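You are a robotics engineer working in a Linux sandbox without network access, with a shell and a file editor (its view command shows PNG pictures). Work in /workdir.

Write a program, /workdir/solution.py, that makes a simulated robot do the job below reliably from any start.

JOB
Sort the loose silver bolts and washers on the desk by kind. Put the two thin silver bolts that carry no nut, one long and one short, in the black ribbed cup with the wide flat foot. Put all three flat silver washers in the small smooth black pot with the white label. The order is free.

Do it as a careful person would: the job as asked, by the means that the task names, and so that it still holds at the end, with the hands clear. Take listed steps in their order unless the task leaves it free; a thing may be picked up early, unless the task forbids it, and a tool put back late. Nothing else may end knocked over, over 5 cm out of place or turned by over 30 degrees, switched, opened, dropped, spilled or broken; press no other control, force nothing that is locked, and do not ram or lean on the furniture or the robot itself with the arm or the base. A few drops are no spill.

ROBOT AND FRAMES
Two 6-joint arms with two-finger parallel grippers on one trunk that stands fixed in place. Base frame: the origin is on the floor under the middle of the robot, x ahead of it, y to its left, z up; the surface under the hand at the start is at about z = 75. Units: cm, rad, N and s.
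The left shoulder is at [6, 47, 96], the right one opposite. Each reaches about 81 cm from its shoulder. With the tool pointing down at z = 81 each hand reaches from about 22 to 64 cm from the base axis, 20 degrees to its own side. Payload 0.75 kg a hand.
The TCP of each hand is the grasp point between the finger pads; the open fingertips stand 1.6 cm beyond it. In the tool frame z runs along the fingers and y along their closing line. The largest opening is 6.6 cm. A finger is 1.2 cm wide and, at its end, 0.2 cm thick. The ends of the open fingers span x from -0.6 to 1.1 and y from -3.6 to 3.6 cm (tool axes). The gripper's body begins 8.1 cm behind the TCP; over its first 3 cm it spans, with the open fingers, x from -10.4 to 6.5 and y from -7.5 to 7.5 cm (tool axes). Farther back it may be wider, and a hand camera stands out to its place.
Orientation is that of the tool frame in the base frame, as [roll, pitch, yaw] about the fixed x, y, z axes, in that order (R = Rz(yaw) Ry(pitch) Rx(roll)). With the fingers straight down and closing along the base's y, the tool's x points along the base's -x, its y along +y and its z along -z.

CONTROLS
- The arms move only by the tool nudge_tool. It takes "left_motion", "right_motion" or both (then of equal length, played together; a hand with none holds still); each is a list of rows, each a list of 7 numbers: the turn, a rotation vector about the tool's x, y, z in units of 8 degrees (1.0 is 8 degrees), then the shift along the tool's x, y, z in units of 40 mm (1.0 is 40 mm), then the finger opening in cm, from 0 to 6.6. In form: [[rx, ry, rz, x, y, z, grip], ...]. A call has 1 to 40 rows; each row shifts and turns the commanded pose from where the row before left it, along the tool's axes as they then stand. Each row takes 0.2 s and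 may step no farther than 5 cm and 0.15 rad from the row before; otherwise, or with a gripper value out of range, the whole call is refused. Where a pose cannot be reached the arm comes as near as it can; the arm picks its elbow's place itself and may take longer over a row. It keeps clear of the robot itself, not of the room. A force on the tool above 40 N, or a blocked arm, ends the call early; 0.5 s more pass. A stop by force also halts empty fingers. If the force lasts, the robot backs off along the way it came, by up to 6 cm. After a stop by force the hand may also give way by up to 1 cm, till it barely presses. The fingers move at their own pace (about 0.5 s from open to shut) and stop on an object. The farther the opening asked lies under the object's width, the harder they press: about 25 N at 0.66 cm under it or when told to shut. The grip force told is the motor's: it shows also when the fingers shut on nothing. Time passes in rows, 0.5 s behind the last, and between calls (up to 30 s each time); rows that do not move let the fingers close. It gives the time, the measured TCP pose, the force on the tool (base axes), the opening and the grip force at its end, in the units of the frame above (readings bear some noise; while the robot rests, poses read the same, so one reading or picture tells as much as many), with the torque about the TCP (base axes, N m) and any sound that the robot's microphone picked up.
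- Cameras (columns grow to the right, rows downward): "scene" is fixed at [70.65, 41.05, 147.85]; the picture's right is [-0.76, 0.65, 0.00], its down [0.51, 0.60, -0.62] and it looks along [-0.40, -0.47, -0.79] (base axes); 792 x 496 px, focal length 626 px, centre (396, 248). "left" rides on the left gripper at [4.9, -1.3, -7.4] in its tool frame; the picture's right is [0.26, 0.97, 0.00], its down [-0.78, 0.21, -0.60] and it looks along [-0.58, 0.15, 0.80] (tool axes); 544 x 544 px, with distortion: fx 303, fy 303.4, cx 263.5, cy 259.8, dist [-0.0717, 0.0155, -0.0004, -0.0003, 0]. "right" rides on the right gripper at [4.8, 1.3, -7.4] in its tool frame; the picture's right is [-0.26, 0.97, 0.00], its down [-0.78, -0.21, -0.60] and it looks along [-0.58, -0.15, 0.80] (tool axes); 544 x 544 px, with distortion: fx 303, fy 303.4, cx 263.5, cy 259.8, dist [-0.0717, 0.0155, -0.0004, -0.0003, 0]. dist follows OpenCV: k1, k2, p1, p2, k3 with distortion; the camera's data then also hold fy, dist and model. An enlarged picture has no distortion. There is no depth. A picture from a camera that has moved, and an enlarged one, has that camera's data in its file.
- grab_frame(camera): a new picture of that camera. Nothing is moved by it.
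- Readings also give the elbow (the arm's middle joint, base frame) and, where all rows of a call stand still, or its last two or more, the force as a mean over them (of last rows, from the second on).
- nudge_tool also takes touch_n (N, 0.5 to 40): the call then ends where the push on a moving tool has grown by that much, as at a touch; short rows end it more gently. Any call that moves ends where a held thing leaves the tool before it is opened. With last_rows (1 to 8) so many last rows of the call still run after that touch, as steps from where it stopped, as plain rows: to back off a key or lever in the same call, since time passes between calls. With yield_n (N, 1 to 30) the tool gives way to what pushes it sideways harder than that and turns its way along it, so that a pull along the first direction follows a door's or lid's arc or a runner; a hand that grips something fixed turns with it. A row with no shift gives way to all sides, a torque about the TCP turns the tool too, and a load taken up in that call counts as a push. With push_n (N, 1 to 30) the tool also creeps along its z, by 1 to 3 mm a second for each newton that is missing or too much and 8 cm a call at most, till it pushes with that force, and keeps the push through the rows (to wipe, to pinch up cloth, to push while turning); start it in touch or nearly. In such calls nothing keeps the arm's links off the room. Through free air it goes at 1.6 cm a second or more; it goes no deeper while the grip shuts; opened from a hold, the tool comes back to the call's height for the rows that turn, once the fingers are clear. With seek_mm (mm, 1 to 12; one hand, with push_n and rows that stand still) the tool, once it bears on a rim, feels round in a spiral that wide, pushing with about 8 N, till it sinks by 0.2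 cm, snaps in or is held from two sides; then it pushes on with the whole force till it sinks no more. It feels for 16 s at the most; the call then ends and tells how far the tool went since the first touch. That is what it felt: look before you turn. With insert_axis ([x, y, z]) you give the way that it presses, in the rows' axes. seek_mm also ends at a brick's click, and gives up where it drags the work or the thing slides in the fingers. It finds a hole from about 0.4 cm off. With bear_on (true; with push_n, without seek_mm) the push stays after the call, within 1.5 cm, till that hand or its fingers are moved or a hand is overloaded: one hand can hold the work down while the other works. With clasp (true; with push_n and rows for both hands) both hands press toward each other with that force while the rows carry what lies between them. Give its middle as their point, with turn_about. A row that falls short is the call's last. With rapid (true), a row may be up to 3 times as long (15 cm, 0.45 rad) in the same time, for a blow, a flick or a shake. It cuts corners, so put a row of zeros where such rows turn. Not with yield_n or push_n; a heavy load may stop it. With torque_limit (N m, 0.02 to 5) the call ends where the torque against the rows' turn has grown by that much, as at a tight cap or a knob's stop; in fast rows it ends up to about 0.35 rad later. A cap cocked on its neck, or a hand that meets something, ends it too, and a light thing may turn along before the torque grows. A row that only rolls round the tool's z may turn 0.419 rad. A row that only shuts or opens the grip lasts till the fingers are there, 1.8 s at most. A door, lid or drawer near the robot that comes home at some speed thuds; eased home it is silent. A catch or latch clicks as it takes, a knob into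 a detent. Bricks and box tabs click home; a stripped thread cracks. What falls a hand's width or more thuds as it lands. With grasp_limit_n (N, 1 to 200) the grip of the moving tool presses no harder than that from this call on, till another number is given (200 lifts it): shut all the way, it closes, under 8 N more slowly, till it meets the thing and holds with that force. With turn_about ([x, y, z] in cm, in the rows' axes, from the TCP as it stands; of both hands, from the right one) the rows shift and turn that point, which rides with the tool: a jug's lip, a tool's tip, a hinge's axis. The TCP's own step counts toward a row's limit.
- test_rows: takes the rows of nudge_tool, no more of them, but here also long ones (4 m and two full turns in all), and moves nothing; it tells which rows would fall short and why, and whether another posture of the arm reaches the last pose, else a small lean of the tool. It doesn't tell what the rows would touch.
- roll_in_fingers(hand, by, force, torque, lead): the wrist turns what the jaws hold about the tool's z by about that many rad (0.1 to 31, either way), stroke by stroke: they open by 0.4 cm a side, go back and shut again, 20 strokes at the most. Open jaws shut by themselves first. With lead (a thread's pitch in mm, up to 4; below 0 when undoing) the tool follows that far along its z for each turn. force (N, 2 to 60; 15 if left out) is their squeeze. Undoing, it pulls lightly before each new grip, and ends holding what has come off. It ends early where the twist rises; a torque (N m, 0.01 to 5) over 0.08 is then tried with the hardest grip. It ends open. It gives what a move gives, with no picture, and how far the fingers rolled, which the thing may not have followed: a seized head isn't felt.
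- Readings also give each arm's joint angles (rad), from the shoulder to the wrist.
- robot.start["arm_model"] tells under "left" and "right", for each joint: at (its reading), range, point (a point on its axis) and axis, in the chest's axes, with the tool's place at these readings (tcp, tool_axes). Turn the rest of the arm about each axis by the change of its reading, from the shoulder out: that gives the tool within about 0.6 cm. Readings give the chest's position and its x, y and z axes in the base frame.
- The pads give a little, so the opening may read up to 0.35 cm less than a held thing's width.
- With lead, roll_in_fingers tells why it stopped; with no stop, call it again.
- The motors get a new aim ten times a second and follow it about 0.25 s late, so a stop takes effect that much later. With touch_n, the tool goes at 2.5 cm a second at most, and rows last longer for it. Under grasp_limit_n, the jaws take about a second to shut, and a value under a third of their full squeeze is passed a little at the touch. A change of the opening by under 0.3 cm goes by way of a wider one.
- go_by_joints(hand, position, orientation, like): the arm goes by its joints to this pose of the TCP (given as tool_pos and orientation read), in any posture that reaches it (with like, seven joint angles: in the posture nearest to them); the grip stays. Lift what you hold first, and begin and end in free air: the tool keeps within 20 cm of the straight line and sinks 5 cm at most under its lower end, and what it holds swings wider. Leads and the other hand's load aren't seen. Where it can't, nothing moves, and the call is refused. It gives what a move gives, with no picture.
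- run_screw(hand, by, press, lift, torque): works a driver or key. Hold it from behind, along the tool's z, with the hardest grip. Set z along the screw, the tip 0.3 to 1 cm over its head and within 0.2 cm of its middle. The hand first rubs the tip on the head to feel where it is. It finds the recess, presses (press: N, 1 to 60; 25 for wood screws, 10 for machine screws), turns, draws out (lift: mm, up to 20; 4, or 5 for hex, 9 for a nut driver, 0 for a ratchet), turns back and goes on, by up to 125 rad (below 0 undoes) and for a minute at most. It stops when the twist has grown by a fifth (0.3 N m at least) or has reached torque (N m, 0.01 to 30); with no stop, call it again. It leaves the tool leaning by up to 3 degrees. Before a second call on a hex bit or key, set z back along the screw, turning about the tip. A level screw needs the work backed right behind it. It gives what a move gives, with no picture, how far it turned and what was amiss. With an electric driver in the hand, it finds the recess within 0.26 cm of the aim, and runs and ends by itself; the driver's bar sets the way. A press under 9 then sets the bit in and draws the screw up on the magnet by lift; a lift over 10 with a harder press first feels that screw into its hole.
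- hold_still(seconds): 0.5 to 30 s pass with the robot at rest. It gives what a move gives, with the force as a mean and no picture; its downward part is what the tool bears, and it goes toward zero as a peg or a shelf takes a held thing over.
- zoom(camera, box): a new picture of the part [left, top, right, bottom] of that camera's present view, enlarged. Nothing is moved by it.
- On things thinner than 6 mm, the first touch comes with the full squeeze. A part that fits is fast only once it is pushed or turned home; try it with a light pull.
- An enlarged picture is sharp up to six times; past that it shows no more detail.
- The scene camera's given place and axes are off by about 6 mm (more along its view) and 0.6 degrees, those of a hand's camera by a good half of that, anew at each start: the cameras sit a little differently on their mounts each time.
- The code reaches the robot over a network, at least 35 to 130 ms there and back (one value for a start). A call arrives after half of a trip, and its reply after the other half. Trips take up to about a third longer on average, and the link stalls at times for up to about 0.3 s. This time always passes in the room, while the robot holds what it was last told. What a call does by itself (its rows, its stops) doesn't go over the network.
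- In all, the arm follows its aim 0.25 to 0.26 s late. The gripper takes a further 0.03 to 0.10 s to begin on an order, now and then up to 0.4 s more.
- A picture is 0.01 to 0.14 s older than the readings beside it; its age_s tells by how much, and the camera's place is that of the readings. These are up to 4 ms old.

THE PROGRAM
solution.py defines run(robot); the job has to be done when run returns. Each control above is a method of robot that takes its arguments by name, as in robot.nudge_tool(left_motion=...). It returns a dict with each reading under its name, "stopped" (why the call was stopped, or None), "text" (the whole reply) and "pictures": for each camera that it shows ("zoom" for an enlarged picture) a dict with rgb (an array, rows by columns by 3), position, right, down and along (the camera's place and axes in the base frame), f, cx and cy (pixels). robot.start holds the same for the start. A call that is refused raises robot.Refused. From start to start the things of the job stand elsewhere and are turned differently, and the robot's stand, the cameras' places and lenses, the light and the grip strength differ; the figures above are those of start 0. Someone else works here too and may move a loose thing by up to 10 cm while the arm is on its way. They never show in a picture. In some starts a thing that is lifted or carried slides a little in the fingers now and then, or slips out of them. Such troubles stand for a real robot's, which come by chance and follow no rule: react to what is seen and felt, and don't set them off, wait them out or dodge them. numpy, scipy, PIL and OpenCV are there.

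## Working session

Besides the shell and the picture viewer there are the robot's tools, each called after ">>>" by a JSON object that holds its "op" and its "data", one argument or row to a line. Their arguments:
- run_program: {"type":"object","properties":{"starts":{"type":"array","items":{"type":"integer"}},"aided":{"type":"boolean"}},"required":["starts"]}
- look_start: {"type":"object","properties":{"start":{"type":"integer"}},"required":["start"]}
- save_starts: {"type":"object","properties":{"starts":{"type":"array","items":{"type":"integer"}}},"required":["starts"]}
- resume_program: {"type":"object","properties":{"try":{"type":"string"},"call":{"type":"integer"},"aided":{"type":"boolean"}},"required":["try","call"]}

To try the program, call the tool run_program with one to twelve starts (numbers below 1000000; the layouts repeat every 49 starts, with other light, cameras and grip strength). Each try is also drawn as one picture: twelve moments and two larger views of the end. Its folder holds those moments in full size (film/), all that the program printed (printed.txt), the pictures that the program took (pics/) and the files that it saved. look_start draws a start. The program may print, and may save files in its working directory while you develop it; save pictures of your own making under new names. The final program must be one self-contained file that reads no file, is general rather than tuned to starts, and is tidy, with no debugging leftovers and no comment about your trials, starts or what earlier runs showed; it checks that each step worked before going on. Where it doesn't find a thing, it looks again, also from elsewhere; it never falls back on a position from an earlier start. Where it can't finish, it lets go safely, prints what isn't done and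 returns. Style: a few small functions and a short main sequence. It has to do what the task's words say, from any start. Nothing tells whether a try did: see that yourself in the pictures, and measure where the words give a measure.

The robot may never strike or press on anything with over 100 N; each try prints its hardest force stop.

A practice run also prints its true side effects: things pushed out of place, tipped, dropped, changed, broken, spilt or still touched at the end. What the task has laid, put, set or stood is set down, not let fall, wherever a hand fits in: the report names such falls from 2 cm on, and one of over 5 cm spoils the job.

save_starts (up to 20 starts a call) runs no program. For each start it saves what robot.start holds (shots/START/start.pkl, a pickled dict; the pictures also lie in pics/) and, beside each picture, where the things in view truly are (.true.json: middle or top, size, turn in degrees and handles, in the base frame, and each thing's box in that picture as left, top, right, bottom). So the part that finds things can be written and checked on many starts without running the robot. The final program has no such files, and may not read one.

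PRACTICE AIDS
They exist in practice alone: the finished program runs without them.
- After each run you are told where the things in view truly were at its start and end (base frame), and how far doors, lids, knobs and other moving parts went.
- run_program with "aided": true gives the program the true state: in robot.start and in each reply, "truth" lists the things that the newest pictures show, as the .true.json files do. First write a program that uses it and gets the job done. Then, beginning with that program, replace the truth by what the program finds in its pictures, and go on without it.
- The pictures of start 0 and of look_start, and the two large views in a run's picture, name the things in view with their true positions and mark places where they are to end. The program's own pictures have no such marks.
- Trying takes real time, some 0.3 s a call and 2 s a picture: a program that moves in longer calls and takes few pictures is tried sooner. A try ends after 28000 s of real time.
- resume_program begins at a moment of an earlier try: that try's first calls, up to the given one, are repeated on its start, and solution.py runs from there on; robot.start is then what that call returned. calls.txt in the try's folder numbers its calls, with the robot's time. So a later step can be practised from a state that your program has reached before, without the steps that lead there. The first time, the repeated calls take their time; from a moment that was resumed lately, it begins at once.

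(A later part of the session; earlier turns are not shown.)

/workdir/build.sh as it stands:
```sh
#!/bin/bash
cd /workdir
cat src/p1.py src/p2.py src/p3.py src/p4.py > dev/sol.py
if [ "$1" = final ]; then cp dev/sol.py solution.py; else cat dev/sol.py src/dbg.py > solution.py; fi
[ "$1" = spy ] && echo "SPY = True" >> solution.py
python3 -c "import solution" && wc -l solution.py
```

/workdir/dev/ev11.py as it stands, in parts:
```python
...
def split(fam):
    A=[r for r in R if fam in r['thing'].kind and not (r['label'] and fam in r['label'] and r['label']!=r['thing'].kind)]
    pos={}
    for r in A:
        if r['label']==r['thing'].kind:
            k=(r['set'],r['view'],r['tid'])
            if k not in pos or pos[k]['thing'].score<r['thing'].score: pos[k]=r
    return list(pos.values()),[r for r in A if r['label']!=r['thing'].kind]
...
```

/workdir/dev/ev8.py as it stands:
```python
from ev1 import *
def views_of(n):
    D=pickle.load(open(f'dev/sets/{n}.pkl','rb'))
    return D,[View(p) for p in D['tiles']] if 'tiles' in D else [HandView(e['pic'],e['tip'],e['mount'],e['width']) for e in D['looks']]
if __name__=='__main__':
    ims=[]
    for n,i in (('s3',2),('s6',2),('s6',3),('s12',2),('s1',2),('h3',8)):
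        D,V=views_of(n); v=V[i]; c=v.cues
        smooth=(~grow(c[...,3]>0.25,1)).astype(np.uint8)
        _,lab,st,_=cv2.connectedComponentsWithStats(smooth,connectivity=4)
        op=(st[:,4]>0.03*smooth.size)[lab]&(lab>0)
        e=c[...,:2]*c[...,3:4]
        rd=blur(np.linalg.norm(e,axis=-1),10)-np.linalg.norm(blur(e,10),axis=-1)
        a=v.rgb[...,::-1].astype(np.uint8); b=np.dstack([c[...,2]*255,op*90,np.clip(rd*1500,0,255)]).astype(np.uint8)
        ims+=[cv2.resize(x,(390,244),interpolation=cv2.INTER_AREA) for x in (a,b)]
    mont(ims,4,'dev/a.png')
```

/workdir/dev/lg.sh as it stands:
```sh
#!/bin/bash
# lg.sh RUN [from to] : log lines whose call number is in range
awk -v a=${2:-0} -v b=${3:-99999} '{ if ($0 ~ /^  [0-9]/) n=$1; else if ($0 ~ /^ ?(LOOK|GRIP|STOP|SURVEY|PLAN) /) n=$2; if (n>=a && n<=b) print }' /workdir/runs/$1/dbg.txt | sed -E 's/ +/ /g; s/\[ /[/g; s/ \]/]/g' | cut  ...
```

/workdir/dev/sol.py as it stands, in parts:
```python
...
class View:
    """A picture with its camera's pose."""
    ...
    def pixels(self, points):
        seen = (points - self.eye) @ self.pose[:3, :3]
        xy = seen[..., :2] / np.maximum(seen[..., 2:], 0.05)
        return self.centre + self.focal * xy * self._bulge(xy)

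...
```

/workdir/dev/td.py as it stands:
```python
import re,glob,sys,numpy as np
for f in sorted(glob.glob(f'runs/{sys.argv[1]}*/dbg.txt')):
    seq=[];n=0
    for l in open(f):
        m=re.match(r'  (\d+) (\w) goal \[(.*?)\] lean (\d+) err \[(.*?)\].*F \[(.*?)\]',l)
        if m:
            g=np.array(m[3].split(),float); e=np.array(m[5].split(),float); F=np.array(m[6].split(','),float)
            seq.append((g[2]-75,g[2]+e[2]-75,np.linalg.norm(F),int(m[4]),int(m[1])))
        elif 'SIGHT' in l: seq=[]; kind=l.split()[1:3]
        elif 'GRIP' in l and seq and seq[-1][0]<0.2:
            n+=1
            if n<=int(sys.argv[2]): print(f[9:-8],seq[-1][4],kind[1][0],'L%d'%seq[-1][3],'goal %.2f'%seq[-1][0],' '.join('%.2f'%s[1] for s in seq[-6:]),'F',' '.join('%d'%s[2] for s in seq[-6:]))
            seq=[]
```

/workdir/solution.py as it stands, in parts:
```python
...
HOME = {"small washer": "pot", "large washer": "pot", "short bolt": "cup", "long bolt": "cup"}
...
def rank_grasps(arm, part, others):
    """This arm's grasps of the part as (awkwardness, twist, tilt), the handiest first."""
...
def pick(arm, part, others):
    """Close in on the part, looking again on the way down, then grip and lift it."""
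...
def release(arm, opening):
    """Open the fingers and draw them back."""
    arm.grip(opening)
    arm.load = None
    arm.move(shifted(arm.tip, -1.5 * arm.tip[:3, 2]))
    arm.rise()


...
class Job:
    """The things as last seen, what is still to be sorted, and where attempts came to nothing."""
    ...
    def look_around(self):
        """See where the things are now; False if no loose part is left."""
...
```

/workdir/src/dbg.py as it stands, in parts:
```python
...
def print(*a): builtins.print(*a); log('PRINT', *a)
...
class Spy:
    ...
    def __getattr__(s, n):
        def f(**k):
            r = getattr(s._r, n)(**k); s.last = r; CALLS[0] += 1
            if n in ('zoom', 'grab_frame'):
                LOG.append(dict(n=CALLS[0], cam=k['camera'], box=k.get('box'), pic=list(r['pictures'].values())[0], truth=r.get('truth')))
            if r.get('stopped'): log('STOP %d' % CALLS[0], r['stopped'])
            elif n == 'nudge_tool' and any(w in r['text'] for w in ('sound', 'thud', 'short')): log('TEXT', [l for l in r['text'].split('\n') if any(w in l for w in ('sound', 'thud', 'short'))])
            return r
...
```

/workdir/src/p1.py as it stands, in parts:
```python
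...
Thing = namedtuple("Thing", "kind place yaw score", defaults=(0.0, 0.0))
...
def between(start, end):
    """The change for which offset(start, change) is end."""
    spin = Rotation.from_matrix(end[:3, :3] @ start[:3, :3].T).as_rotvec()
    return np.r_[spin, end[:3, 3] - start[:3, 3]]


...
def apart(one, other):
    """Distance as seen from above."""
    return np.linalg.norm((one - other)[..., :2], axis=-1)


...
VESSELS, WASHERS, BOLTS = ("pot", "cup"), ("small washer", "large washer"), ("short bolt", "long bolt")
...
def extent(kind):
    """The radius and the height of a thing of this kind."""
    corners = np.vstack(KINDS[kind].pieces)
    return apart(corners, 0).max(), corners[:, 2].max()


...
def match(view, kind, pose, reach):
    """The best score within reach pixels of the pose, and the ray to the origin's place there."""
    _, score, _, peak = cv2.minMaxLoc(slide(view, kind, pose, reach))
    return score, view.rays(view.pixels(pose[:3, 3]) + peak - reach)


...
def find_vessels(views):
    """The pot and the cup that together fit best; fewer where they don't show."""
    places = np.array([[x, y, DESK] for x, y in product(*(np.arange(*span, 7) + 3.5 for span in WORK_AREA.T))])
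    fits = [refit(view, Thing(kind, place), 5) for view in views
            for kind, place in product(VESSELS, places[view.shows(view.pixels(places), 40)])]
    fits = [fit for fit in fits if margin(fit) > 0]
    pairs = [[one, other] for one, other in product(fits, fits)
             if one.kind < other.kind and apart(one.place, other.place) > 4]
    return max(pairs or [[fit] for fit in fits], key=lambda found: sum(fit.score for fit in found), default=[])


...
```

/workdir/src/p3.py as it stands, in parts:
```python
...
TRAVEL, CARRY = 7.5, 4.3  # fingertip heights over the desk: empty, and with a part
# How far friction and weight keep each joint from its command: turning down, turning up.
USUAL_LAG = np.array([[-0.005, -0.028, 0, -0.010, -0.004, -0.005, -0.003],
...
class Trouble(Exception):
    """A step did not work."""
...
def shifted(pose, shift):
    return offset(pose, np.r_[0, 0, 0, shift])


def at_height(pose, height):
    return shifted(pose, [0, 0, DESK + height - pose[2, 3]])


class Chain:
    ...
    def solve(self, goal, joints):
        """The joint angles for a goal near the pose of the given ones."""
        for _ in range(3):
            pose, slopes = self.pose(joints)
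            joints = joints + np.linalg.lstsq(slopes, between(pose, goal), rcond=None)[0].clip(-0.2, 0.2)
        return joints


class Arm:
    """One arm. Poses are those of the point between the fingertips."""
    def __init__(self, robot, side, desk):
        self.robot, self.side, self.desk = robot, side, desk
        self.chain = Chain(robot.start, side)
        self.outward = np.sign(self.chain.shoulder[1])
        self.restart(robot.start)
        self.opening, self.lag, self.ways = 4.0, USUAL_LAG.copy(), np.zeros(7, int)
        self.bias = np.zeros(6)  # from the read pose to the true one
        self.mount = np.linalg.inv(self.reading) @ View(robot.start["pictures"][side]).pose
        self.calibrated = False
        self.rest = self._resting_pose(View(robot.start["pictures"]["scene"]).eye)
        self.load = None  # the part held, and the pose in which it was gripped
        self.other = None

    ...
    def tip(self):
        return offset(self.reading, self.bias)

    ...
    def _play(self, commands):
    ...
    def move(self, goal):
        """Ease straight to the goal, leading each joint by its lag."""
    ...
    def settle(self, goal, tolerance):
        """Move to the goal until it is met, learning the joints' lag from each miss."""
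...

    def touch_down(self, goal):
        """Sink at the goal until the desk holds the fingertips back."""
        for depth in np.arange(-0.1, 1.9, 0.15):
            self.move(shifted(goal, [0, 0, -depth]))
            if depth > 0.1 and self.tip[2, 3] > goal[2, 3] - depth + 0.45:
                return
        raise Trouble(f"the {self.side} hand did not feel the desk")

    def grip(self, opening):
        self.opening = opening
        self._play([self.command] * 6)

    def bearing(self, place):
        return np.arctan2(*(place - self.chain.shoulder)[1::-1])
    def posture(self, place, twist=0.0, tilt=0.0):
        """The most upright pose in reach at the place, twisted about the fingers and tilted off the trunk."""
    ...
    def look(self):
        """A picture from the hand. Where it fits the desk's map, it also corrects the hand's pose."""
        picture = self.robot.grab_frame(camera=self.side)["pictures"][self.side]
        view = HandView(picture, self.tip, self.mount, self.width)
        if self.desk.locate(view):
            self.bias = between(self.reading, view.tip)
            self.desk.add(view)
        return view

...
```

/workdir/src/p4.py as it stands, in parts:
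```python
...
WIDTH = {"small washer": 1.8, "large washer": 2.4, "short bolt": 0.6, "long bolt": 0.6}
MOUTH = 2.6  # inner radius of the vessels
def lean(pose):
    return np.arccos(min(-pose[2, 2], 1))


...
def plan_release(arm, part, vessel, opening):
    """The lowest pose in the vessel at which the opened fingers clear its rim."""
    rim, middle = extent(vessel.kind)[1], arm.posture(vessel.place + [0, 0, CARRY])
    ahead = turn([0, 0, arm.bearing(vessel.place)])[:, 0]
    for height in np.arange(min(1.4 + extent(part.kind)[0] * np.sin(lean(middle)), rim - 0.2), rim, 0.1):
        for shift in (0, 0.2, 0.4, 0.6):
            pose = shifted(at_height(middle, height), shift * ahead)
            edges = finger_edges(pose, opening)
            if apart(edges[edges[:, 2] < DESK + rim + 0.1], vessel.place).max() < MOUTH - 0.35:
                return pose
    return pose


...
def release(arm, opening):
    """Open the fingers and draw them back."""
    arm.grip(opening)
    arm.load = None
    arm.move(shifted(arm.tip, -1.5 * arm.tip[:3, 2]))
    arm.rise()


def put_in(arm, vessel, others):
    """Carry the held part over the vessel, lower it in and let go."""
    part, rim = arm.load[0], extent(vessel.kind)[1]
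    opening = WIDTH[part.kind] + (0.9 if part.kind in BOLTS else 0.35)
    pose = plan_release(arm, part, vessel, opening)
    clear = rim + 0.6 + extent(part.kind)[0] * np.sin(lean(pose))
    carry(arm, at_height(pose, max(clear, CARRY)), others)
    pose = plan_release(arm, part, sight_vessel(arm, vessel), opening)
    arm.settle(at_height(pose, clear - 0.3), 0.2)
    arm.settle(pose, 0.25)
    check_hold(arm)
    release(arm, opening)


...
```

View /workdir/dev/a.png

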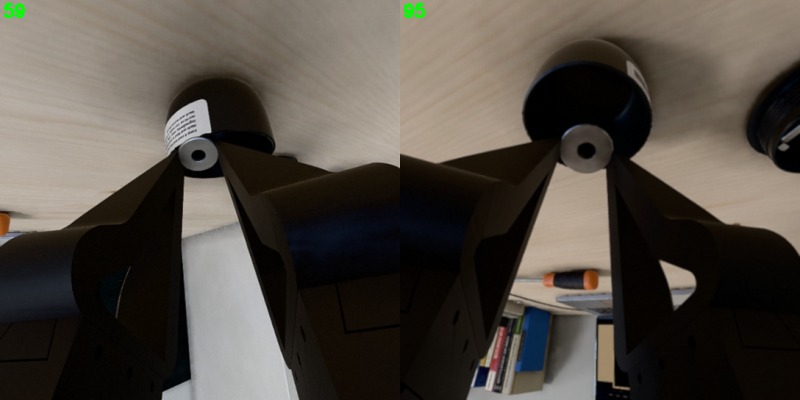

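```bash
cd /workdir && cat > dev/rel.py <<'E'
import re,glob,sys,numpy as np,pickle
np.set_printoptions(precision=2,suppress=True)
A=lambda s:np.array(s.replace(',',' ').split(),float)
for f in sorted(sum([glob.glob(f'runs/{a}*/dbg.txt') for a in sys.argv[1:]],[])):
    L=pickle.load(open(f[:-7]+'log.pkl','rb')); ves=None; last={}
    def tr(kind,n,after):
        c=[np.array(t['centre']) for e in L if (e['n']>n if after else e['n']<=n) for t in e['truth'] or [] if {'pot':'pot','cup':'cap'}[kind] in t['name']]
        return (c[0] if after else c[-1]) if c else np.zeros(3)
    for l in open(f):
        m=re.match(r' LOOK (\d+)',l)
        if m: ln=int(m[1])
        m=re.match(r'  (\d+) (\w) goal \[(.*?)\] lean (\d+)',l)
        if m: side,lean=m[2],m[4]
        m=re.match(r' SIGHT (pot|cup) \[(.*?)\]',l)
        if m: ves=m[1],A(m[2]),ln
        m=re.match(r' GRIP (\d+) (\S+) w (\S+) f \S+ tip \[(.*?)\]',l)
        if m and ves:
            a,b,c=tr(ves[0],ves[2]-1,0),tr(ves[0],ves[2],0),tr(ves[0],int(m[1]),1)
            print(f[6:-8],m[1],side,ves[0],'L'+lean,'%.2f %s'%(float(m[2]),m[3]),A(m[4])-ves[1],'carry %.1f put'%np.linalg.norm(b-a),(c-b)[:2]); ves=None
E
python3 dev/rel.py 011 016 | sed -E 's/ +/ /g'; cat dev/fing2.py | head -40
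```

```text
11_start0 49 r pot L18 2.75 2.75 [0.45 0.31 2.22] carry 0.0 put [0. 0.]
11_start0 83 r pot L17 2.15 2.19 [0.5 0.24 2.07] carry 0.0 put [ 0. -0.1]
11_start0 119 r pot L17 2.15 2.19 [0.53 0.52 2.08] carry 0.0 put [0. 0.1]
11_start0 156 l cup L1 1.50 1.51 [-0.19 -0.05 1.17] carry 0.0 put [0. 0.]
11_start0 192 l cup L0 1.50 1.51 [-0.12 -0.06 1.32] carry 0.0 put [0. 0.]
11_start1 42 r pot L29 2.15 2.11 [0.34 0.08 2.42] carry 0.0 put [ 0. -0.1]
11_start1 82 r pot L28 2.15 2.06 [0.21 0.24 2.45] carry 0.0 put [ 0. -0.2]
11_start1 117 r pot L28 2.75 2.69 [0.41 0.18 2.64] carry 0.0 put [0.1 0. ]
11_start1 152 l cup L13 1.50 1.49 [0.01 0.1 1.63] carry 0.0 put [0. 0.]
11_start1 187 l cup L13 1.50 1.49 [ 0.06 -0.02 1.62] carry 0.0 put [0. 0.]
11_start3 45 l cup L7 1.50 1.52 [-0.1 -0.1 1.63] carry 0.0 put [0. 0.]
11_start3 83 r pot L40 2.15 2.12 [0.67 0.42 3.22] carry 0.2 put [0.1 0. ]
11_start3 117 l cup L6 1.50 1.52 [-0.05 0.14 1.17] carry 0.0 put [0. 0.]
11_start5 76 r pot L2 2.15 2.18 [ 0.01 -0.11 1.78] carry 0.0 put [0. 0.]
11_start5 113 r pot L1 2.15 2.18 [ 0.2 -0.05 1.94] carry 0.0 put [0. 0.]
11_start5 186 l cup L21 1.50 1.5 [-0.09 0.13 1.5 ] carry 0.0 put [0. 0.]
11_start5 269 r pot L1 2.75 2.75 [0.16 0.17 2.91] carry 0.0 put [0. 0.]
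11_start6 47 r pot L18 2.15 2.18 [0.43 0.47 2.2 ] carry 0.0 put [0. 0.]
11_start6 84 l cup L6 1.50 1.48 [0.07 0.02 1.59] carry 0.0 put [0. 0.]
11_start6 126 r pot L17 2.75 2.78 [0.49 0.3 2.26] carry 0.0 put [0. 0.]
11_start6 259 r pot L17 2.15 2.18 [0.58 0.44 2.06] carry 0.0 put [0. 0.]
11_start6 366 l cup L6 1.50 1.48 [-0.06 0.19 1.45] carry 0.0 put [0. 0.]
11_start7 140 r pot L0 2.15 2.18 [-0.03 0.17 1.86] carry 0.0 put [0. 0.]
11_start7 179 r pot L0 2.75 2.78 [-0.04 -0.04 2.29] carry 0.0 put [0. 0.]
11_start8 45 l cup L12 1.50 1.48 [-0.1 0.01 1.71] carry 0.0 put [0. 0.]
11_start8 120 l pot L18 2.15 2.18 [ 0.49 -0.42 2.08] carry 0.0 put [0. 0.]
11_start8 158 l pot L18 2.75 2.77 [ 0.55 -0.34 2.21] carry 0.0 put [0. 0.]
11_start8 195 l cup L12 1.50 1.48 [-0.05 0.06 1.62] carry 0.0 put [0. 0.]
11_start9 44 l cup L0 1.50 1.48 [-0.07 -0.16 1.36] carry 0.0 put [0. 0.]
11_start9 79 l cup L0 1.50 1.48 [-0.09 -0.1 1.41] carry 0.0 put [0. 0.]
11_start9 123 r pot L29 2.15 2.19 [0.39 0.27 2.65] carry 0.0 put [0. 0.]
11_start9 167 r pot L29 2.15 2.19 [0.47 0.39 2.6 ] carry 0.0 put [0. 0.]
11_start9 213 r pot L32 2.75 2.77 [0.26 0.07 2.66] carry 1.5 put [ 0. -0.1]
16_start57 38 l cup L13 1.50 1.5 [-0.06 -0.05 1.7 ] carry 0.0 put [0. 0.]
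16_start57 101 l pot L17 2.75 2.4 [ 0.66 -0.43 2.41] carry 0.0 put [-50.9 47.3]
16_start57 200 l cup L13 1.50 1.48 [ 0.19 -0.01 1.82] carry 0.0 put [ 0.4 -0.6]
16_start57 260 l pot L12 2.15 2.52 [ 0.41 -0.08 1.56] carry 0.0 put [0. 0.]
16_start57 377 l pot L10 2.15 2.06 [ 0.04 -0.19 1.17] carry 0.0 put [0. 0.]
from reg0 import *
L=pickle.load(open('runs/005_start14/log.pkl','rb'))
ims=[]
for e in L[1:3]:
    v=View(e['pic']); c=np.array([47,-10,84.]); d=c-v.t; d/=np.linalg.norm(d)
    z=np.array([0,0,-1.]); z-=d*(z@d); z/=np.linalg.norm(z); y=np.cross(z,d)
    a,b=np.meshgrid(np.arange(-8,2,0.0125),np.arange(-5,5,0.0125),indexing='ij')
    o=v.ortho(c+a[...,None]*z+b[...,None]*y)[0][...,::-1];o=(255*(o/255)**0.5).astype(np.uint8).copy()
    for k in range(0,800,80): cv2.line(o,(k,0),(k,800),(0,160,0)); cv2.line(o,(0,k),(800,k),(0,160,0))
    ims.append(o)
mont(ims,2,'dev/b.png')
```

```bash
cd /workdir && cat > src/exp4.py <<'E'

def run(robot):
    S = robot.start; side = min(("left", "right"), key=lambda s: S[s + "_tool_pos"][2])
    p = robot.grab_frame(camera='scene')['pictures']['scene']; v = View(p)
    c = np.clip(v.pixels(np.array(S[side + "_tool_pos"]) - [0, 0, 1.5]) - [66, 41], 0, v.size - [132, 83]).astype(int)
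    r = robot.zoom(camera='scene', box=[int(x) for x in (*c, *(c + [132, 83]))]); a = r['pictures']['zoom']['rgb']
    r = robot.zoom(camera=side, box=[132, 60, 392, 320]); b = r['pictures']['zoom']['rgb']
    print([(t['name'], t['centre'], t['tilt']) for t in r['truth'] if 'tilt' in t and ('pot' in t['name'] or 'washer' in t['name'])])
    im = np.hstack([a, cv2.resize(b, (a.shape[0],) * 2)])[..., ::-1]
    cv2.imwrite('peek.png', np.uint8(255 * (im / 255) ** 0.5))
E
cat dev/sol.py src/exp4.py > solution.py; sed -n 98,104p runs/016_start57/calls.txt | cut -c1-150
```

```text
98 237.6 s nudge_tool
99 239.2 s nudge_tool
100 240.6 s nudge_tool
101 242.6 s nudge_tool
102 244.2 s nudge_tool
103 245.9 s nudge_tool
104 254.9 s nudge_tool
```

>>> {"op": "resume_program", "data": {
  "try": "016_start57",
  "call": 101,
  "aided": true
}}

```text
start 57: the program ran to its end; ended at 243 s after 3 calls; force stops 0; side effects: black pot is still touched; picture: runs/017_start57/film.png
truly, at the start (base frame, cm): long six-millimetre bolt middle [40.0, 25.5, 75.4], turned 147.0 degrees; ribbed end cap middle [59.5, 18.8, 76.2], turned 19.0 degrees; short six-millimetre bolt middle [32.5, 15.0, 75.4], turned -89.0 degrees; eight-millimetre washer middle [36.0, 3.7, 75.1], turned 9.0 degrees; small black pot middle [52.3, 4.0, 76.7], turned 105.0 degrees; six-millimetre washer middle [28.5, -8.2, 75.1], turned -59.0 degrees; six-millimetre washer middle [44.2, -21.2, 75.1], turned 67.0 degrees; vented controller lid middle [60.9, 32.8, 78.4], turned -61.0 degrees; controller power button middle [57.8, 36.0, 76.8], slid to -0.0 (shut 0.0, open 0.2); black controller box middle [61.6, 33.1, 76.6], turned -69.0 degrees; short five-millimetre bolt middle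 [55.2, 54.1, 75.3], turned -50.0 degrees; yellow bolt middle [56.5, -24.0, 76.8], turned -78.0 degrees; yellow nut middle [56.5, -24.0, 76.4], turned -78.0 degrees
truly, at the end (base frame, cm): long six-millimetre bolt middle [59.6, 18.0, 75.8], turned 131.0 degrees; ribbed end cap middle [59.5, 18.8, 76.2], turned 19.0 degrees; short six-millimetre bolt middle [32.5, 15.0, 75.4], turned -89.0 degrees; eight-millimetre washer middle [54.6, 6.8, 75.6], turned -26.0 degrees; small black pot middle [53.9, 7.4, 76.8], turned 100.0 degrees; six-millimetre washer middle [28.5, -8.2, 75.1], turned -59.0 degrees; six-millimetre washer middle [44.2, -21.1, 75.1], turned 76.0 degrees; vented controller lid middle [60.9, 32.8, 78.4], turned -61.0 degrees; black controller box middle [61.6, 33.1, 76.6], turned -69.0 degrees; medium spanner middle [68.0, -17.0, 75.4], turned -28.0 degrees; controller power button middle [57.8, 36.0, 76.8], slid to -0.0 (shut 0.0, open 0.2); yellow bolt middle [56.5, -24.0, 76.8], turned -78.0 degrees; yellow nut middle [56.5, -24.0, 76.4], turned -78.0 degrees; cross screwdriver middle [82.0, -15.0, 76.5], turned -90.0 degrees; big silver bolt middle [60.0, -30.0, 77.1], turned -78.0 degrees; big silver nut middle [60.0, -30.0, 76.5], turned -78.0 degrees
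truly, parts that move: controller power button slides from 0 (shut) to 2 (open) mm: -0 at the start, -0 to -0 on the way, -0 at the end
[('eight-millimetre washer', [54.6, 6.8, 75.6], 0), ('small black pot', [53.9, 7.4, 76.8], 0), ('six-millimetre washer', [28.5, -8.2, 75.1], 0), ('six-millimetre washer', [44.2, -21.1, 75.1], 0)]
```

View /workdir/runs/017_start57/peek.png

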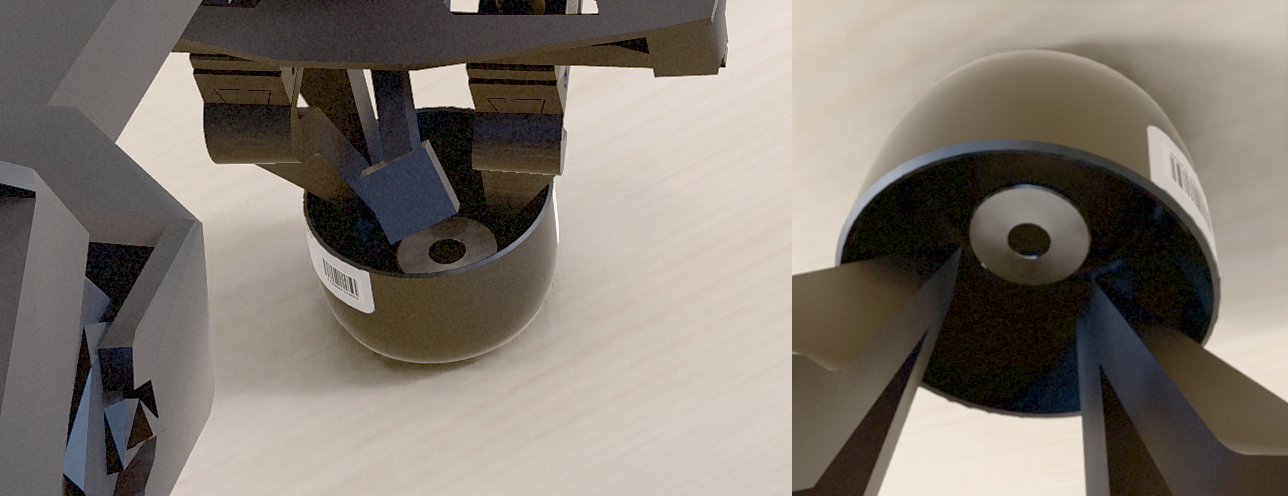

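```bash
cd /workdir && ls runs/011_start5; python3 dev/td.py 016 9; grep -c . runs/016_start57/calls.txt; tail -1 runs/016_start57/dbg.txt; for r in 011_start0 011_start1 011_start9; do tail -1 runs/$r/dbg.txt; done; grep -h -B1 "left the tool" runs/0{07,08,11,16}*/dbg.txt | grep -v PRINT | cut -c1-100 | head -20
```

```text
calls.txt
dbg.txt
film
film.png
log.pkl
pics
printed.txt
solution.py
start57 29 b L0 goal -0.20 0.76 0.46 0.44 0.48 F 6 15 28 31
start57 53 w L0 goal -0.20 0.80 0.56 0.47 0.47 F 5 12 18 15
start57 88 w L0 goal -0.20 0.63 0.47 0.55 0.55 F 21 18 18 19
start57 115 w L0 goal -0.20 0.66 0.47 0.46 0.50 F 5 14 21 20
start57 147 w L4 goal -0.17 0.45 0.51 0.49 0.50 0.42 F 27 9 11 12 13
start57 190 b L0 goal -0.20 0.69 0.44 0.39 0.40 F 6 26 22 26
start57 250 w L3 goal -0.17 0.74 0.54 0.60 0.60 F 10 29 32 23
start57 359 w L9 goal -0.12 0.70 0.45 0.52 0.46 F 9 12 26 16
388
CPU 338.639138273
CPU 92.370703588
CPU 78.166462633
CPU 95.927369329
  27 r goal [43.93  0.6  74.94] lean 16 err [0.08 0.04 0.44] [ 0.1 -0.4 -0. ] lag v0 ^16 v-7 ^6 v0 v
STOP 30 stopped in row 4 (right hand): the held thing left the tool; the commanded pose is now the m
--
 GRIP 93 0 w 2.02 f 10.0 tip [44.33  1.09 75.59]
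STOP 96 stopped in row 5 (right hand): the held thing left the tool; the commanded pose is now the m
--
 GRIP 161 0 w 1.97 f 10.5 tip [44.53  0.98 75.41]
STOP 164 stopped in row 6 (right hand): the held thing left the tool; the commanded pose is now the 
--
 GRIP 190 0 w 2.05 f 10.3 tip [44.7   1.33 75.44]
STOP 193 stopped in row 6 (right hand): the held thing left the tool; the commanded pose is now the 
--
 GRIP 256 0 w 2.02 f 10.7 tip [44.84  1.61 75.66]
STOP 259 stopped in row 5 (right hand): the held thing left the tool; the commanded pose is now the 
--
  323 r goal [44.84  1.57 74.97] lean 20 err [0.1  0.12 0.39] [ 0.3 -0.1 -0.3] lag v0 ^4 v0 ^2 ^3 v-
STOP 326 stopped in row 6 (right hand): the held thing left the tool; the commanded pose is now the 
--
 GRIP 357 0 w 1.97 f 10.1 tip [45.15  1.88 75.4 ]
STOP 360 stopped in row 5 (right hand): the held thing left the tool; the commanded pose is now the 
```

```bash
cd /workdir && python3 - <<'E'
s=open('src/p1.py').read()
s=s.replace("max(pairs or [[fit] for fit in fits], key=lambda found: sum(fit.score for fit in found), default=[])","max(pairs + [[fit] for fit in fits], key=lambda found: sum(map(margin, found)), default=[])")
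open('src/p1.py','w').write(s)
s=open('src/p3.py').read()
s=s.replace('''        self.mount = np.linalg.inv''','''        self.felt = 0.0  # how much lower the fingertips have proved to be than the pictures tell
        self.mount = np.linalg.inv''')
s=s.replace('''- depth + 0.45:
                return
''','''- depth + 0.45:
                felt = np.clip(self.felt + self.tip[2, 3] - goal[2, 3], -0.3, 0.7)
                self.bias[5], self.felt = self.bias[5] + self.felt - felt, felt
                return
''').replace("np.arange(-0.1, 1.9, 0.15)","np.arange(-0.25, 1.9, 0.15)")
s=s.replace("self.bias = between(self.reading, view.tip)","self.bias = between(self.reading, shifted(view.tip, [0, 0, -self.felt]))")
s=s.replace("Sink at the goal until the desk holds the fingertips back.","Sink at the goal until the desk holds the fingertips back, which tells their true height.")
open('src/p3.py','w').write(s)
s=open('src/p4.py').read()
s=s.replace("clear = rim + 0.6 + extent(part.kind)[0] * np.sin(lean(pose))","clear = rim + 0.8 + (extent(part.kind)[0] + 1) * np.sin(lean(pose))")
s=s.replace("arm.settle(at_height(pose, clear - 0.3), 0.2)","arm.settle(at_height(pose, (clear + rim) / 2 + 0.1), 0.2)")
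s=s.replace("< MOUTH - 0.35","< MOUTH - 0.4")
s=s.replace('''    """Open the fingers and draw them back."""
    arm.grip(opening)
''','''    """Open the fingers, narrow them so that they can't wedge in a vessel, and draw them back."""
    arm.grip(opening)
    arm.grip(max(arm.width - 0.35, 0))
    if arm.width > arm.opening + 0.25:
        raise Trouble(f"the {arm.load[0].kind} is still in the fingers")
''')
open('src/p4.py','w').write(s)
E
./build.sh; cat > dev/t.py <<'E'
from ev8 import *
class Rb: pass
r=Rb(); r.start=pickle.load(open('shots/0/start.pkl','rb')); a=Arm(r,'left',None)
for p in ((45,15),(52,8),(54.5,6.5),(55,0),(57,-3)):
    for k,v in (('small washer','pot'),('large washer','pot'),('long bolt','cup')):
        V=Thing(v,np.array([*p,75.])); q=plan_release(a,Thing(k,None),V,WIDTH[k]+(0.9 if k in BOLTS else .35)); print('%s L%d %.1f h%.1f'%(k,np.degrees(lean(q)),apart(q[:3,3],V.place),q[2,3]-75),end=' | ')
    print()
E
python3 dev/t.py
```

```text
1048 solution.py
small washer L0 0.0 h2.0 | large washer L0 0.0 h2.4 | long bolt L0 0.0 h1.4 | 
small washer L12 0.2 h2.1 | large washer L12 0.4 h2.5 | long bolt L12 0.0 h1.8 | 
small washer L19 0.6 h2.1 | large washer L19 0.4 h2.6 | long bolt L19 0.0 h2.0 | 
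small washer L33 0.6 h2.6 | large washer L33 0.6 h3.0 | long bolt L33 0.0 h2.2 | 
small washer L45 0.4 h3.1 | large washer L45 0.4 h3.4 | long bolt L45 0.0 h2.2 | 
```

```bash
cd /workdir && sed -i 's/^            r = getattr(s._r, n)(\*\*k); s.last = r/            if CALLS[0] > 420: raise RuntimeError("too long")\n&/' src/dbg.py && ./build.sh
```

```text
1049 solution.py
```

>>> {"op": "run_program", "data": {
  "starts": [57,3,5,7,8,12],
  "aided": true
}}

```text
start 57: the program ran to its end; ended at 358 s after 174 calls; force stops 0; side effects: none; picture: runs/018_start57/film.png
truly, at the start (base frame, cm): long six-millimetre bolt middle [40.0, 25.5, 75.4], turned 147.0 degrees; ribbed end cap middle [59.5, 18.8, 76.2], turned 19.0 degrees; short six-millimetre bolt middle [32.5, 15.0, 75.4], turned -89.0 degrees; eight-millimetre washer middle [36.0, 3.7, 75.1], turned 9.0 degrees; small black pot middle [52.3, 4.0, 76.7], turned 105.0 degrees; six-millimetre washer middle [28.5, -8.2, 75.1], turned -59.0 degrees; six-millimetre washer middle [44.2, -21.2, 75.1], turned 67.0 degrees; vented controller lid middle [60.9, 32.8, 78.4], turned -61.0 degrees; controller power button middle [57.8, 36.0, 76.8], slid to -0.0 (shut 0.0, open 0.2); black controller box middle [61.6, 33.1, 76.6], turned -69.0 degrees; short five-millimetre bolt middle [55.2, 54.1, 75.3], turned -50.0 degrees; yellow bolt middle [56.5, -24.0, 76.8], turned -78.0 degrees; yellow nut middle [56.5, -24.0, 76.4], turned -78.0 degrees
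truly, at the end (base frame, cm): long six-millimetre bolt middle [59.4, 18.6, 75.8], turned 148.0 degrees; ribbed end cap middle [59.5, 18.8, 76.2], turned 19.0 degrees; short six-millimetre bolt middle [59.7, 19.4, 75.8], turned -27.0 degrees; eight-millimetre washer middle [52.5, 3.7, 75.6], turned -28.0 degrees; small black pot middle [52.1, 4.0, 76.7], turned 106.0 degrees; six-millimetre washer middle [52.3, 3.8, 75.8], turned -30.0 degrees; six-millimetre washer middle [51.5, 5.1, 75.5], turned 38.0 degrees; controller power button middle [57.8, 36.0, 76.8], slid to -0.0 (shut 0.0, open 0.2); vented controller lid middle [60.9, 32.8, 78.4], turned -61.0 degrees; black controller box middle [61.6, 33.1, 76.6], turned -69.0 degrees
truly, parts that move: controller power button slides from 0 (shut) to 2 (open) mm: -0 at the start, -0 to -0 on the way, -0 at the end

start 3: the program ran to its end; ended at 556 s after 269 calls; force stops 1, the hardest at 40 N; side effects: none; picture: runs/018_start3/film.png
truly, at the start (base frame, cm): long six-millimetre bolt middle [35.3, 15.2, 75.4], turned -102.0 degrees; ribbed end cap middle [50.7, 11.6, 76.2], turned 138.0 degrees; short six-millimetre bolt middle [29.4, 13.3, 75.4], turned 67.0 degrees; eight-millimetre washer middle [24.1, 11.4, 75.1], turned -64.0 degrees; small black pot middle [58.9, -0.4, 76.7], turned 41.0 degrees; six-millimetre washer middle [23.8, -5.0, 75.1], turned -71.0 degrees; six-millimetre washer middle [45.6, -9.3, 75.1], turned 39.0 degrees; yellow bolt middle [51.5, -19.0, 76.8], turned -78.0 degrees; yellow nut middle [51.5, -19.0, 76.4], turned -78.0 degrees; big silver bolt middle [55.0, -25.0, 77.1], turned -78.0 degrees; big silver nut middle [55.0, -25.0, 76.5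], turned -78.0 degrees; vented controller lid middle [55.9, 37.8, 78.4], turned -61.0 degrees; medium spanner middle [63.0, -12.0, 75.4], turned -28.0 degrees; black controller box middle [56.6, 38.1, 76.6], turned -69.0 degrees; green circuit board middle [63.0, -35.0, 76.0], turned -82.0 degrees
truly, at the end (base frame, cm): long six-millimetre bolt middle [49.8, 10.3, 75.9], turned -38.0 degrees; ribbed end cap middle [50.7, 11.6, 76.2], turned 138.0 degrees; short six-millimetre bolt middle [51.5, 11.3, 75.8], turned 150.0 degrees; eight-millimetre washer middle [59.7, 0.1, 75.8], turned -123.0 degrees; small black pot middle [58.9, -0.5, 76.7], turned 41.0 degrees; six-millimetre washer middle [59.4, -0.3, 75.6], turned -2.0 degrees; yellow bolt middle [51.5, -19.0, 76.8], turned -78.0 degrees; yellow nut middle [51.5, -19.0, 76.4], turned -78.0 degrees
truly, parts that move: touch pad slides from 0 (shut) to 1 (open) mm: -0 at the start, -0 to -0 on the way, -0 at the end
Looking again: the left arm stopped in row 1 (left hand): the force on the tool passed its limit at 40 N (the readings are from after the stop); the commanded pose is now the measured one
Looking again: the right arm stopped in row 14 (right hand): the held thing left the tool; the commanded pose is now the measured one

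start 5: the program ran to its end; ended at 341 s after 171 calls; force stops 0; side effects: none; picture: runs/018_start5/film.png
truly, at the start (base frame, cm): long six-millimetre bolt middle [46.0, 23.5, 75.4], turned 21.0 degrees; ribbed end cap middle [55.5, 6.7, 76.2], turned 26.0 degrees; short six-millimetre bolt middle [27.8, 17.8, 75.4], turned 118.0 degrees; eight-millimetre washer middle [36.3, -2.6, 75.1], turned 126.0 degrees; small black pot middle [50.3, -11.3, 76.7], turned -173.0 degrees; six-millimetre washer middle [28.0, -10.5, 75.1], turned -62.0 degrees; six-millimetre washer middle [38.8, -18.7, 75.1], turned 55.0 degrees; yellow bolt middle [51.5, -29.0, 76.8], turned -78.0 degrees; yellow nut middle [51.5, -29.0, 76.4], turned -78.0 degrees; vented controller lid middle [55.9, 27.8, 78.4], turned -61.0 degrees; black controller box middle [56.6, 28.1, 76.6], turned -69.0 degrees; big silver bolt middle [55.0, -35.0, 77.1], turned -78.0 degrees; big silver nut middle [55.0, -35.0, 76.5], turned -78.0 degrees; medium spanner middle [63.0, -22.0, 75.4], turned -28.0 degrees
truly, at the end (base frame, cm): long six-millimetre bolt middle [54.6, 6.4, 75.8], turned -42.0 degrees; ribbed end cap middle [55.5, 6.7, 76.2], turned 26.0 degrees; short six-millimetre bolt middle [55.9, 6.7, 75.8], turned 144.0 degrees; eight-millimetre washer middle [49.8, -11.2, 75.7], turned 174.0 degrees; small black pot middle [50.1, -11.2, 76.7], turned -175.0 degrees; six-millimetre washer middle [50.1, -11.3, 75.8], turned 83.0 degrees

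start 7: the program ran to its end; ended at 451 s after 204 calls; force stops 0; side effects: none; picture: runs/018_start7/film.png
truly, at the start (base frame, cm): long six-millimetre bolt middle [36.2, 17.8, 75.4], turned 55.0 degrees; ribbed end cap middle [49.0, 1.3, 76.2], turned 48.0 degrees; short six-millimetre bolt middle [32.9, 12.2, 75.4], turned 26.0 degrees; eight-millimetre washer middle [24.9, 1.2, 75.1], turned 160.0 degrees; small black pot middle [47.6, -17.1, 76.7], turned -25.0 degrees; six-millimetre washer middle [28.1, -19.0, 75.1], turned -113.0 degrees; six-millimetre washer middle [42.3, -24.2, 75.1], turned 128.0 degrees; yellow bolt middle [51.5, -29.0, 76.8], turned -78.0 degrees; yellow nut middle [51.5, -29.0, 76.4], turned -78.0 degrees; big silver bolt middle [55.0, -35.0, 77.1], turned -78.0 degrees; big silver nut middle [55.0, -35.0, 76.5], turned -78.0 degrees; vented controller lid middle [55.9, 27.8, 78.4], turned -61.0 degrees; black controller box middle [56.6, 28.1, 76.6], turned -69.0 degrees; medium spanner middle [63.0, -22.0, 75.4], turned -28.0 degrees
truly, at the end (base frame, cm): long six-millimetre bolt middle [49.2, 1.9, 75.8], turned 143.0 degrees; ribbed end cap middle [49.0, 1.3, 76.2], turned 48.0 degrees; short six-millimetre bolt middle [48.2, 1.6, 75.8], turned -34.0 degrees; eight-millimetre washer middle [47.4, -17.1, 75.8], turned -161.0 degrees; small black pot middle [47.6, -17.1, 76.7], turned -25.0 degrees
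Looking again: the short bolt is not in the fingers

start 8: the program ran to its end; ended at 480 s after 249 calls; force stops 0; side effects: none; picture: runs/018_start8/film.png
truly, at the start (base frame, cm): long six-millimetre bolt middle [40.0, 25.5, 75.4], turned 147.0 degrees; ribbed end cap middle [59.5, 18.8, 76.2], turned 19.0 degrees; short six-millimetre bolt middle [32.5, 15.1, 75.4], turned -89.0 degrees; eight-millimetre washer middle [36.0, 3.7, 75.1], turned 9.0 degrees; small black pot middle [52.3, 4.0, 76.7], turned 105.0 degrees; six-millimetre washer middle [28.5, -8.2, 75.1], turned -59.0 degrees; six-millimetre washer middle [44.2, -21.2, 75.1], turned 67.0 degrees; vented controller lid middle [60.9, 32.8, 78.4], turned -61.0 degrees; black controller box middle [61.6, 33.1, 76.6], turned -69.0 degrees; yellow bolt middle [56.5, -24.0, 76.8], turned -78.0 degrees; yellow nut middle [56.5, -24.0, 76.4], turned -78.0 degrees; short five-millimetre bolt middle [55.2, 54.2, 75.3], turned -50.0 degrees; big silver bolt middle [60.0, -30.0, 77.1], turned -78.0 degrees; big silver nut middle [60.0, -30.0, 76.5], turned -78.0 degrees; medium spanner middle [68.0, -17.0, 75.4], turned -28.0 degrees; medium eight-millimetre bolt middle [55.8, 62.3, 75.5], turned -80.0 degrees
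truly, at the end (base frame, cm): long six-millimetre bolt middle [60.0, 19.5, 75.8], turned 174.0 degrees; ribbed end cap middle [59.5, 18.8, 76.2], turned 19.0 degrees; short six-millimetre bolt middle [59.2, 17.6, 75.8], turned -12.0 degrees; eight-millimetre washer middle [52.8, 3.6, 75.7], turned -29.0 degrees; small black pot middle [52.3, 4.1, 76.7], turned 105.0 degrees; six-millimetre washer middle [52.7, 3.5, 75.8], turned -56.0 degrees
truly, parts that move: controller power button slides from 0 (shut) to 2 (open) mm: -0 at the start, -0 to -0 on the way, -0 at the end
Looking again: the left arm stopped in row 13 (left hand): the held thing left the tool; the commanded pose is now the measured one

start 12: the program ran to its end; ended at 365 s after 186 calls; force stops 0; side effects: none; picture: runs/018_start12/film.png
truly, at the start (base frame, cm): long six-millimetre bolt middle [38.8, 16.0, 75.4], turned -7.0 degrees; ribbed end cap middle [61.4, 13.4, 76.2], turned -24.0 degrees; short six-millimetre bolt middle [23.3, 11.4, 75.4], turned -82.0 degrees; eight-millimetre washer middle [30.5, 6.8, 75.1], turned 43.0 degrees; small black pot middle [47.7, 3.0, 76.7], turned -134.0 degrees; six-millimetre washer middle [31.5, -10.3, 75.1], turned 144.0 degrees; six-millimetre washer middle [42.6, -16.6, 75.1], turned -122.0 degrees; vented controller lid middle [55.9, 37.8, 78.4], turned -61.0 degrees; black controller box middle [56.6, 38.1, 76.6], turned -69.0 degrees; yellow bolt middle [51.5, -19.0, 76.8], turned -78.0 degrees; yellow nut middle [51.5, -19.0, 76.4], turned -78.0 degrees; big silver bolt middle [55.0, -25.0, 77.1], turned -78.0 degrees; big silver nut middle [55.0, -25.0, 76.5], turned -78.0 degrees
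truly, at the end (base frame, cm): long six-millimetre bolt middle [61.6, 13.6, 75.8], turned -52.0 degrees; ribbed end cap middle [61.4, 13.4, 76.2], turned -24.0 degrees; short six-millimetre bolt middle [60.9, 12.6, 75.8], turned -34.0 degrees; eight-millimetre washer middle [47.8, 2.6, 75.8], turned -3.0 degrees; small black pot middle [47.7, 2.9, 76.7], turned -135.0 degrees; six-millimetre washer middle [48.1, 3.6, 75.6], turned -176.0 degrees; yellow bolt middle [51.5, -19.0, 76.8], turned -78.0 degrees; yellow nut middle [51.5, -19.0, 76.4], turned -78.0 degrees
truly, parts that move: ctrl key slides from 0 (shut) to 1 (open) mm: -0 at the start, -0 to -0 on the way, -0 at the end; alt key slides from 0 (shut) to 1 (open) mm: -0 at the start, -0 to -0 on the way, -0 at the end; touch pad slides from 0 (shut) to 1 (open) mm: -0 at the start, -0 to -0 on the way, -0 at the end
```

```bash
cd /workdir; cat > dev/inc.sh <<'E'
#!/bin/bash
# inc.sh RUN pattern before after
dev/lg.sh $1 | grep -m${5:-1} -B${3:-10} -A${4:-3} "$2" | sed -E 's/ lag [^F]*F/ F/; s/\(the readings.*//' | cut -c1-150
E
chmod +x dev/inc.sh; dev/inc.sh 018_start3 "STOP.*force" 12 6; echo; dev/inc.sh 018_start7 "not in the" 14 6; python3 dev/rel.py 018 | sed -E 's/ +/ /g' | grep -v "carry 0.[012] put \[ *-*0.[012]* -*0.[012]* *\]"
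```

```text
 86 l goal [33.81 16.05 77.] lean 0 err [0.15 -0. 0.39] [-0.3 -0.7 0.2] F [2.4, -3.1, 5.3] w 1.79
 87 l goal [33.81 16.05 77.] lean 0 err [0.01 0.15 -0.08] [0.2 -0.2 0.1] F [-2.4, 2.0, 3.7] w 1.79
 LOOK 88 left q 0.81 A 161 0.81 bias [-4.86 -1.02 4.84] [-2.14 -0.19 -0.11] tip [33.83 16.26 77.08]
 SIGHT short bolt [33.88 15.85 75.] 72 0.61 moved [-0.06 -0.29 0.]
 89 l goal [33.84 16.15 75.7] lean 0 err [-0.04 0.12 -0.12] [0.2 0.2 -0.] F [-4.9, 5.8, 5.0] w 1.79
 90 l goal [33.84 16.15 75.25] lean 0 err [-0.06 0.15 -0.07] [0.2 0.4 -0.4] F [-5.4, 6.0, 5.5] w 1.79
 91 l goal [33.84 16.15 75.1] lean 0 err [0.09 -0.03 -0.03] [-0.2 -0.1 -0.1] F [-0.9, 1.3, 4.9] w 1.79
 92 l goal [33.84 16.15 74.95] lean 0 err [0.09 -0.04 -0.06] [-0.2 -0. -0.1] F [-2.9, 2.4, 4.2] w 1.79
 93 l goal [33.84 16.15 74.8] lean 0 err [0.09 0.02 0.05] [-0.1 -0.1 -0.1] F [4.4, -4.4, 8.9] w 1.82
 94 l goal [33.84 16.15 74.65] lean 0 err [0.14 0.01 0.29] [-0.1 -0.2 -0.1] F [2.7, -3.2, 11.5] w 1.84
 95 l goal [33.84 16.15 74.5] lean 0 err [0.17 -0.03 0.44] [-0.2 -0.3 -0.1] F [0.9, -1.6, 14.6] w 1.86
 96 l goal [33.84 16.15 74.35] lean 0 err [0.17 -0.03 0.59] [-0.2 -0.3 -0.1] F [0.6, 0.1, 16.5] w 1.86
STOP 97 stopped in row 1 (left hand): the force on the tool passed its limit at 40 N 
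PRINT Looking again: the left arm stopped in row 1 (left hand): the force on the tool passed its limit at 40 N 
 GRIP 98 1.7999999999999998 w 1.77 f 0.1 tip [33.6 16.4 75.01]
 GRIP 99 1.42 w 1.38 f 0.0 tip [33.64 16.41 75.01]
 100 l goal [33.65 16.39 76.51] lean 0 err [-0.08 -0.13 0.57] [-0.4 -0.1 -0.5] F [-1.2, -1.2, -8.5] w 1.38
 101 l goal [33.56 16.26 82.5] lean 0 err [-0.23 -0.01 0.51] [-0.4 -0. -0.3] F [-0.8, 0.6, -8.9] w 1.38
 102 l goal [14.86 19.81 101.95] lean 4 err [-0.23 0.3 0.58] [-0.9 -0.4 -0.6] F [0.6, -1.8, -7.6] w 1.38

 140 l goal [33.17 12.43 77.] lean 0 err [0.35 0.11 0.21] [-0.1 -0.4 -0.2] F [-3.8, 3.2, 5.8] w 1.79
 141 l goal [33.17 12.43 77.] lean 0 err [0.21 0.12 -0.02] [-0. -0. 0.3] F [-2.8, 5.2, 4.8] w 1.79
 LOOK 142 left q 0.66 A 182 0.66 bias [-0.69 3.15 2.89] [0.18 0.74 0.17] tip [33.49 12.55 77.11]
 SIGHT short bolt [33.03 12.3 75.] 26 0.62 moved [-0.05 0.06 0.]
 143 l goal [33.12 12.51 75.7] lean 0 err [0.01 0.02 0.05] [0.1 0.1 -0.1] F [2.7, -2.4, 4.3] w 1.79
 144 l goal [33.12 12.51 75.25] lean 0 err [-0.01 0.05 0.09] [0.1 -0. 0.] F [3.2, -3.5, 5.6] w 1.79
 145 l goal [33.12 12.51 75.1] lean 0 err [-0.08 0.15 0.01] [0.3 0.1 0.] F [0.8, -0.6, 5.5] w 1.79
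 146 l goal [33.12 12.51 74.95] lean 0 err [-0.01 0.04 0.04] [-0. -0.1 0.1] F [-3.7, 5.5, 3.8] w 1.79
 147 l goal [33.12 12.51 74.8] lean 0 err [-0.01 0.04 0.19] [-0. -0.1 0.1] F [-9.4, 11.2, 7.3] w 1.79
 148 l goal [33.12 12.51 74.65] lean 0 err [0.03 0.01 0.29] [0. -0.1 0.1] F [-8.2, 10.4, 10.5] w 1.85
 149 l goal [33.12 12.51 74.5] lean 0 err [0.03 0.01 0.44] [0. -0.1 0.1] F [-8.9, 11.1, 14.6] w 1.87
 150 l goal [33.12 12.51 74.35] lean 0 err [0.03 0.01 0.61] [0.1 -0.1 0.1] F [-10.6, 13.3, 16.7] w 1.89
 GRIP 151 0.19999999999999996 w 1.69 f 9.8 tip [33.12 12.56 74.98]
 GRIP 152 0 w 1.46 f 8.8 tip [33.15 12.57 74.98]
PRINT Looking again: the short bolt is not in the fingers
 GRIP 153 1.7999999999999998 w 1.87 f 3.7 tip [33.18 12.36 75.]
 GRIP 154 1.52 w 1.65 f 6.0 tip [33.16 12.5 74.98]
 155 l goal [33.15 12.5 76.48] lean 0 err [0.09 -0.2 0.59] [-0.5 -0.5 0.] F [0.5, -0.3, -7.8] w 1.52
 156 l goal [33.25 12.3 82.5] lean 0 err [0. -0.02 0.35] [-0.4 -0.6 0.2] F [-1.3, 2.6, -7.9] w 1.52
 157 l goal [17.18 20.74 102.21] lean 3 err [-0.04 0.35 0.31] [-1.1 -1.1 0.3] F [0.4, 0.2, -9.2] w 1.52
SURVEY 164 
```

```bash
cd /workdir && python3 - <<'E'
s=open('src/p3.py').read()
a=s.index('    def touch_down('); b=s.index('    def grip(')
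s=s[:a]+'''    def touch_down(self, goal):
        """Sink at the goal until the desk holds the fingertips back, note their height, and ease off."""
        commands = [self.command]
        for depth in np.arange(-0.25, 1.9, 0.15):
            self.move(shifted(goal, [0, 0, -depth]))
            commands.append(self.command)
            if depth > 0.1 and self.tip[2, 3] > goal[2, 3] - depth + 0.45:
                felt = np.clip(self.felt + self.tip[2, 3] - goal[2, 3], -0.3, 0.7)
                self.bias[5], self.felt = self.bias[5] + self.felt - felt, felt
                return self._play([self.chain.solve(shifted(self.chain.pose(self.command)[0], [0, 0, EASE]), self.command)])
        raise Trouble(f"the {self.side} hand did not feel the desk")

'''.replace("        commands = [self.command]\n","").replace("            commands.append(self.command)\n","")+s[b:]
s=s.replace("# How far friction","EASE = 0.6\n# How far friction")
open('src/p3.py','w').write(s)
E
cat > src/exp5.py <<'E'

def _run(robot):
    global EASE
    job = Job(robot); job.look_around(); res = []
    CALLS[0] = -100000
    for part in [t for t in job.things if t.kind in HOME]:
        others = [t for t in job.things if t is not part]
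        arm = min(job.arms, key=lambda a: rank_grasps(a, part, others)[0][0])
        far = arm.other
        if lean(far.posture(part.place + [0, 0, CARRY])) < 0.35 and part.place[0] > 30: arm = far
        for i in range(6):
            EASE = (0.6, 1.1)[i % 2]
            try:
                pick(arm, part, others); r = 'ok'
            except Trouble as t:
                r = str(t)[-60:]
            res.append('%s L%d E%.1f w%.2f %s' % (part.kind, np.degrees(lean(arm.tip)), EASE, arm.width, r))
            if not arm.load: break
            part, pose = arm.load
            try:
                if arm.tip[2, 3] > pose[2, 3] + 0.8: arm.settle(shifted(pose, [0, 0, 0.3]), 0.25)
                release(arm, WIDTH[part.kind] + 1.2)
            except Trouble as t:
                res.append(str(t)); release(arm, WIDTH[part.kind] + 1.2)
    open('res.txt', 'w').write('\n'.join(res) + '\n')
E
./build.sh && cat src/exp5.py >> solution.py
```

```text
1050 solution.py
```

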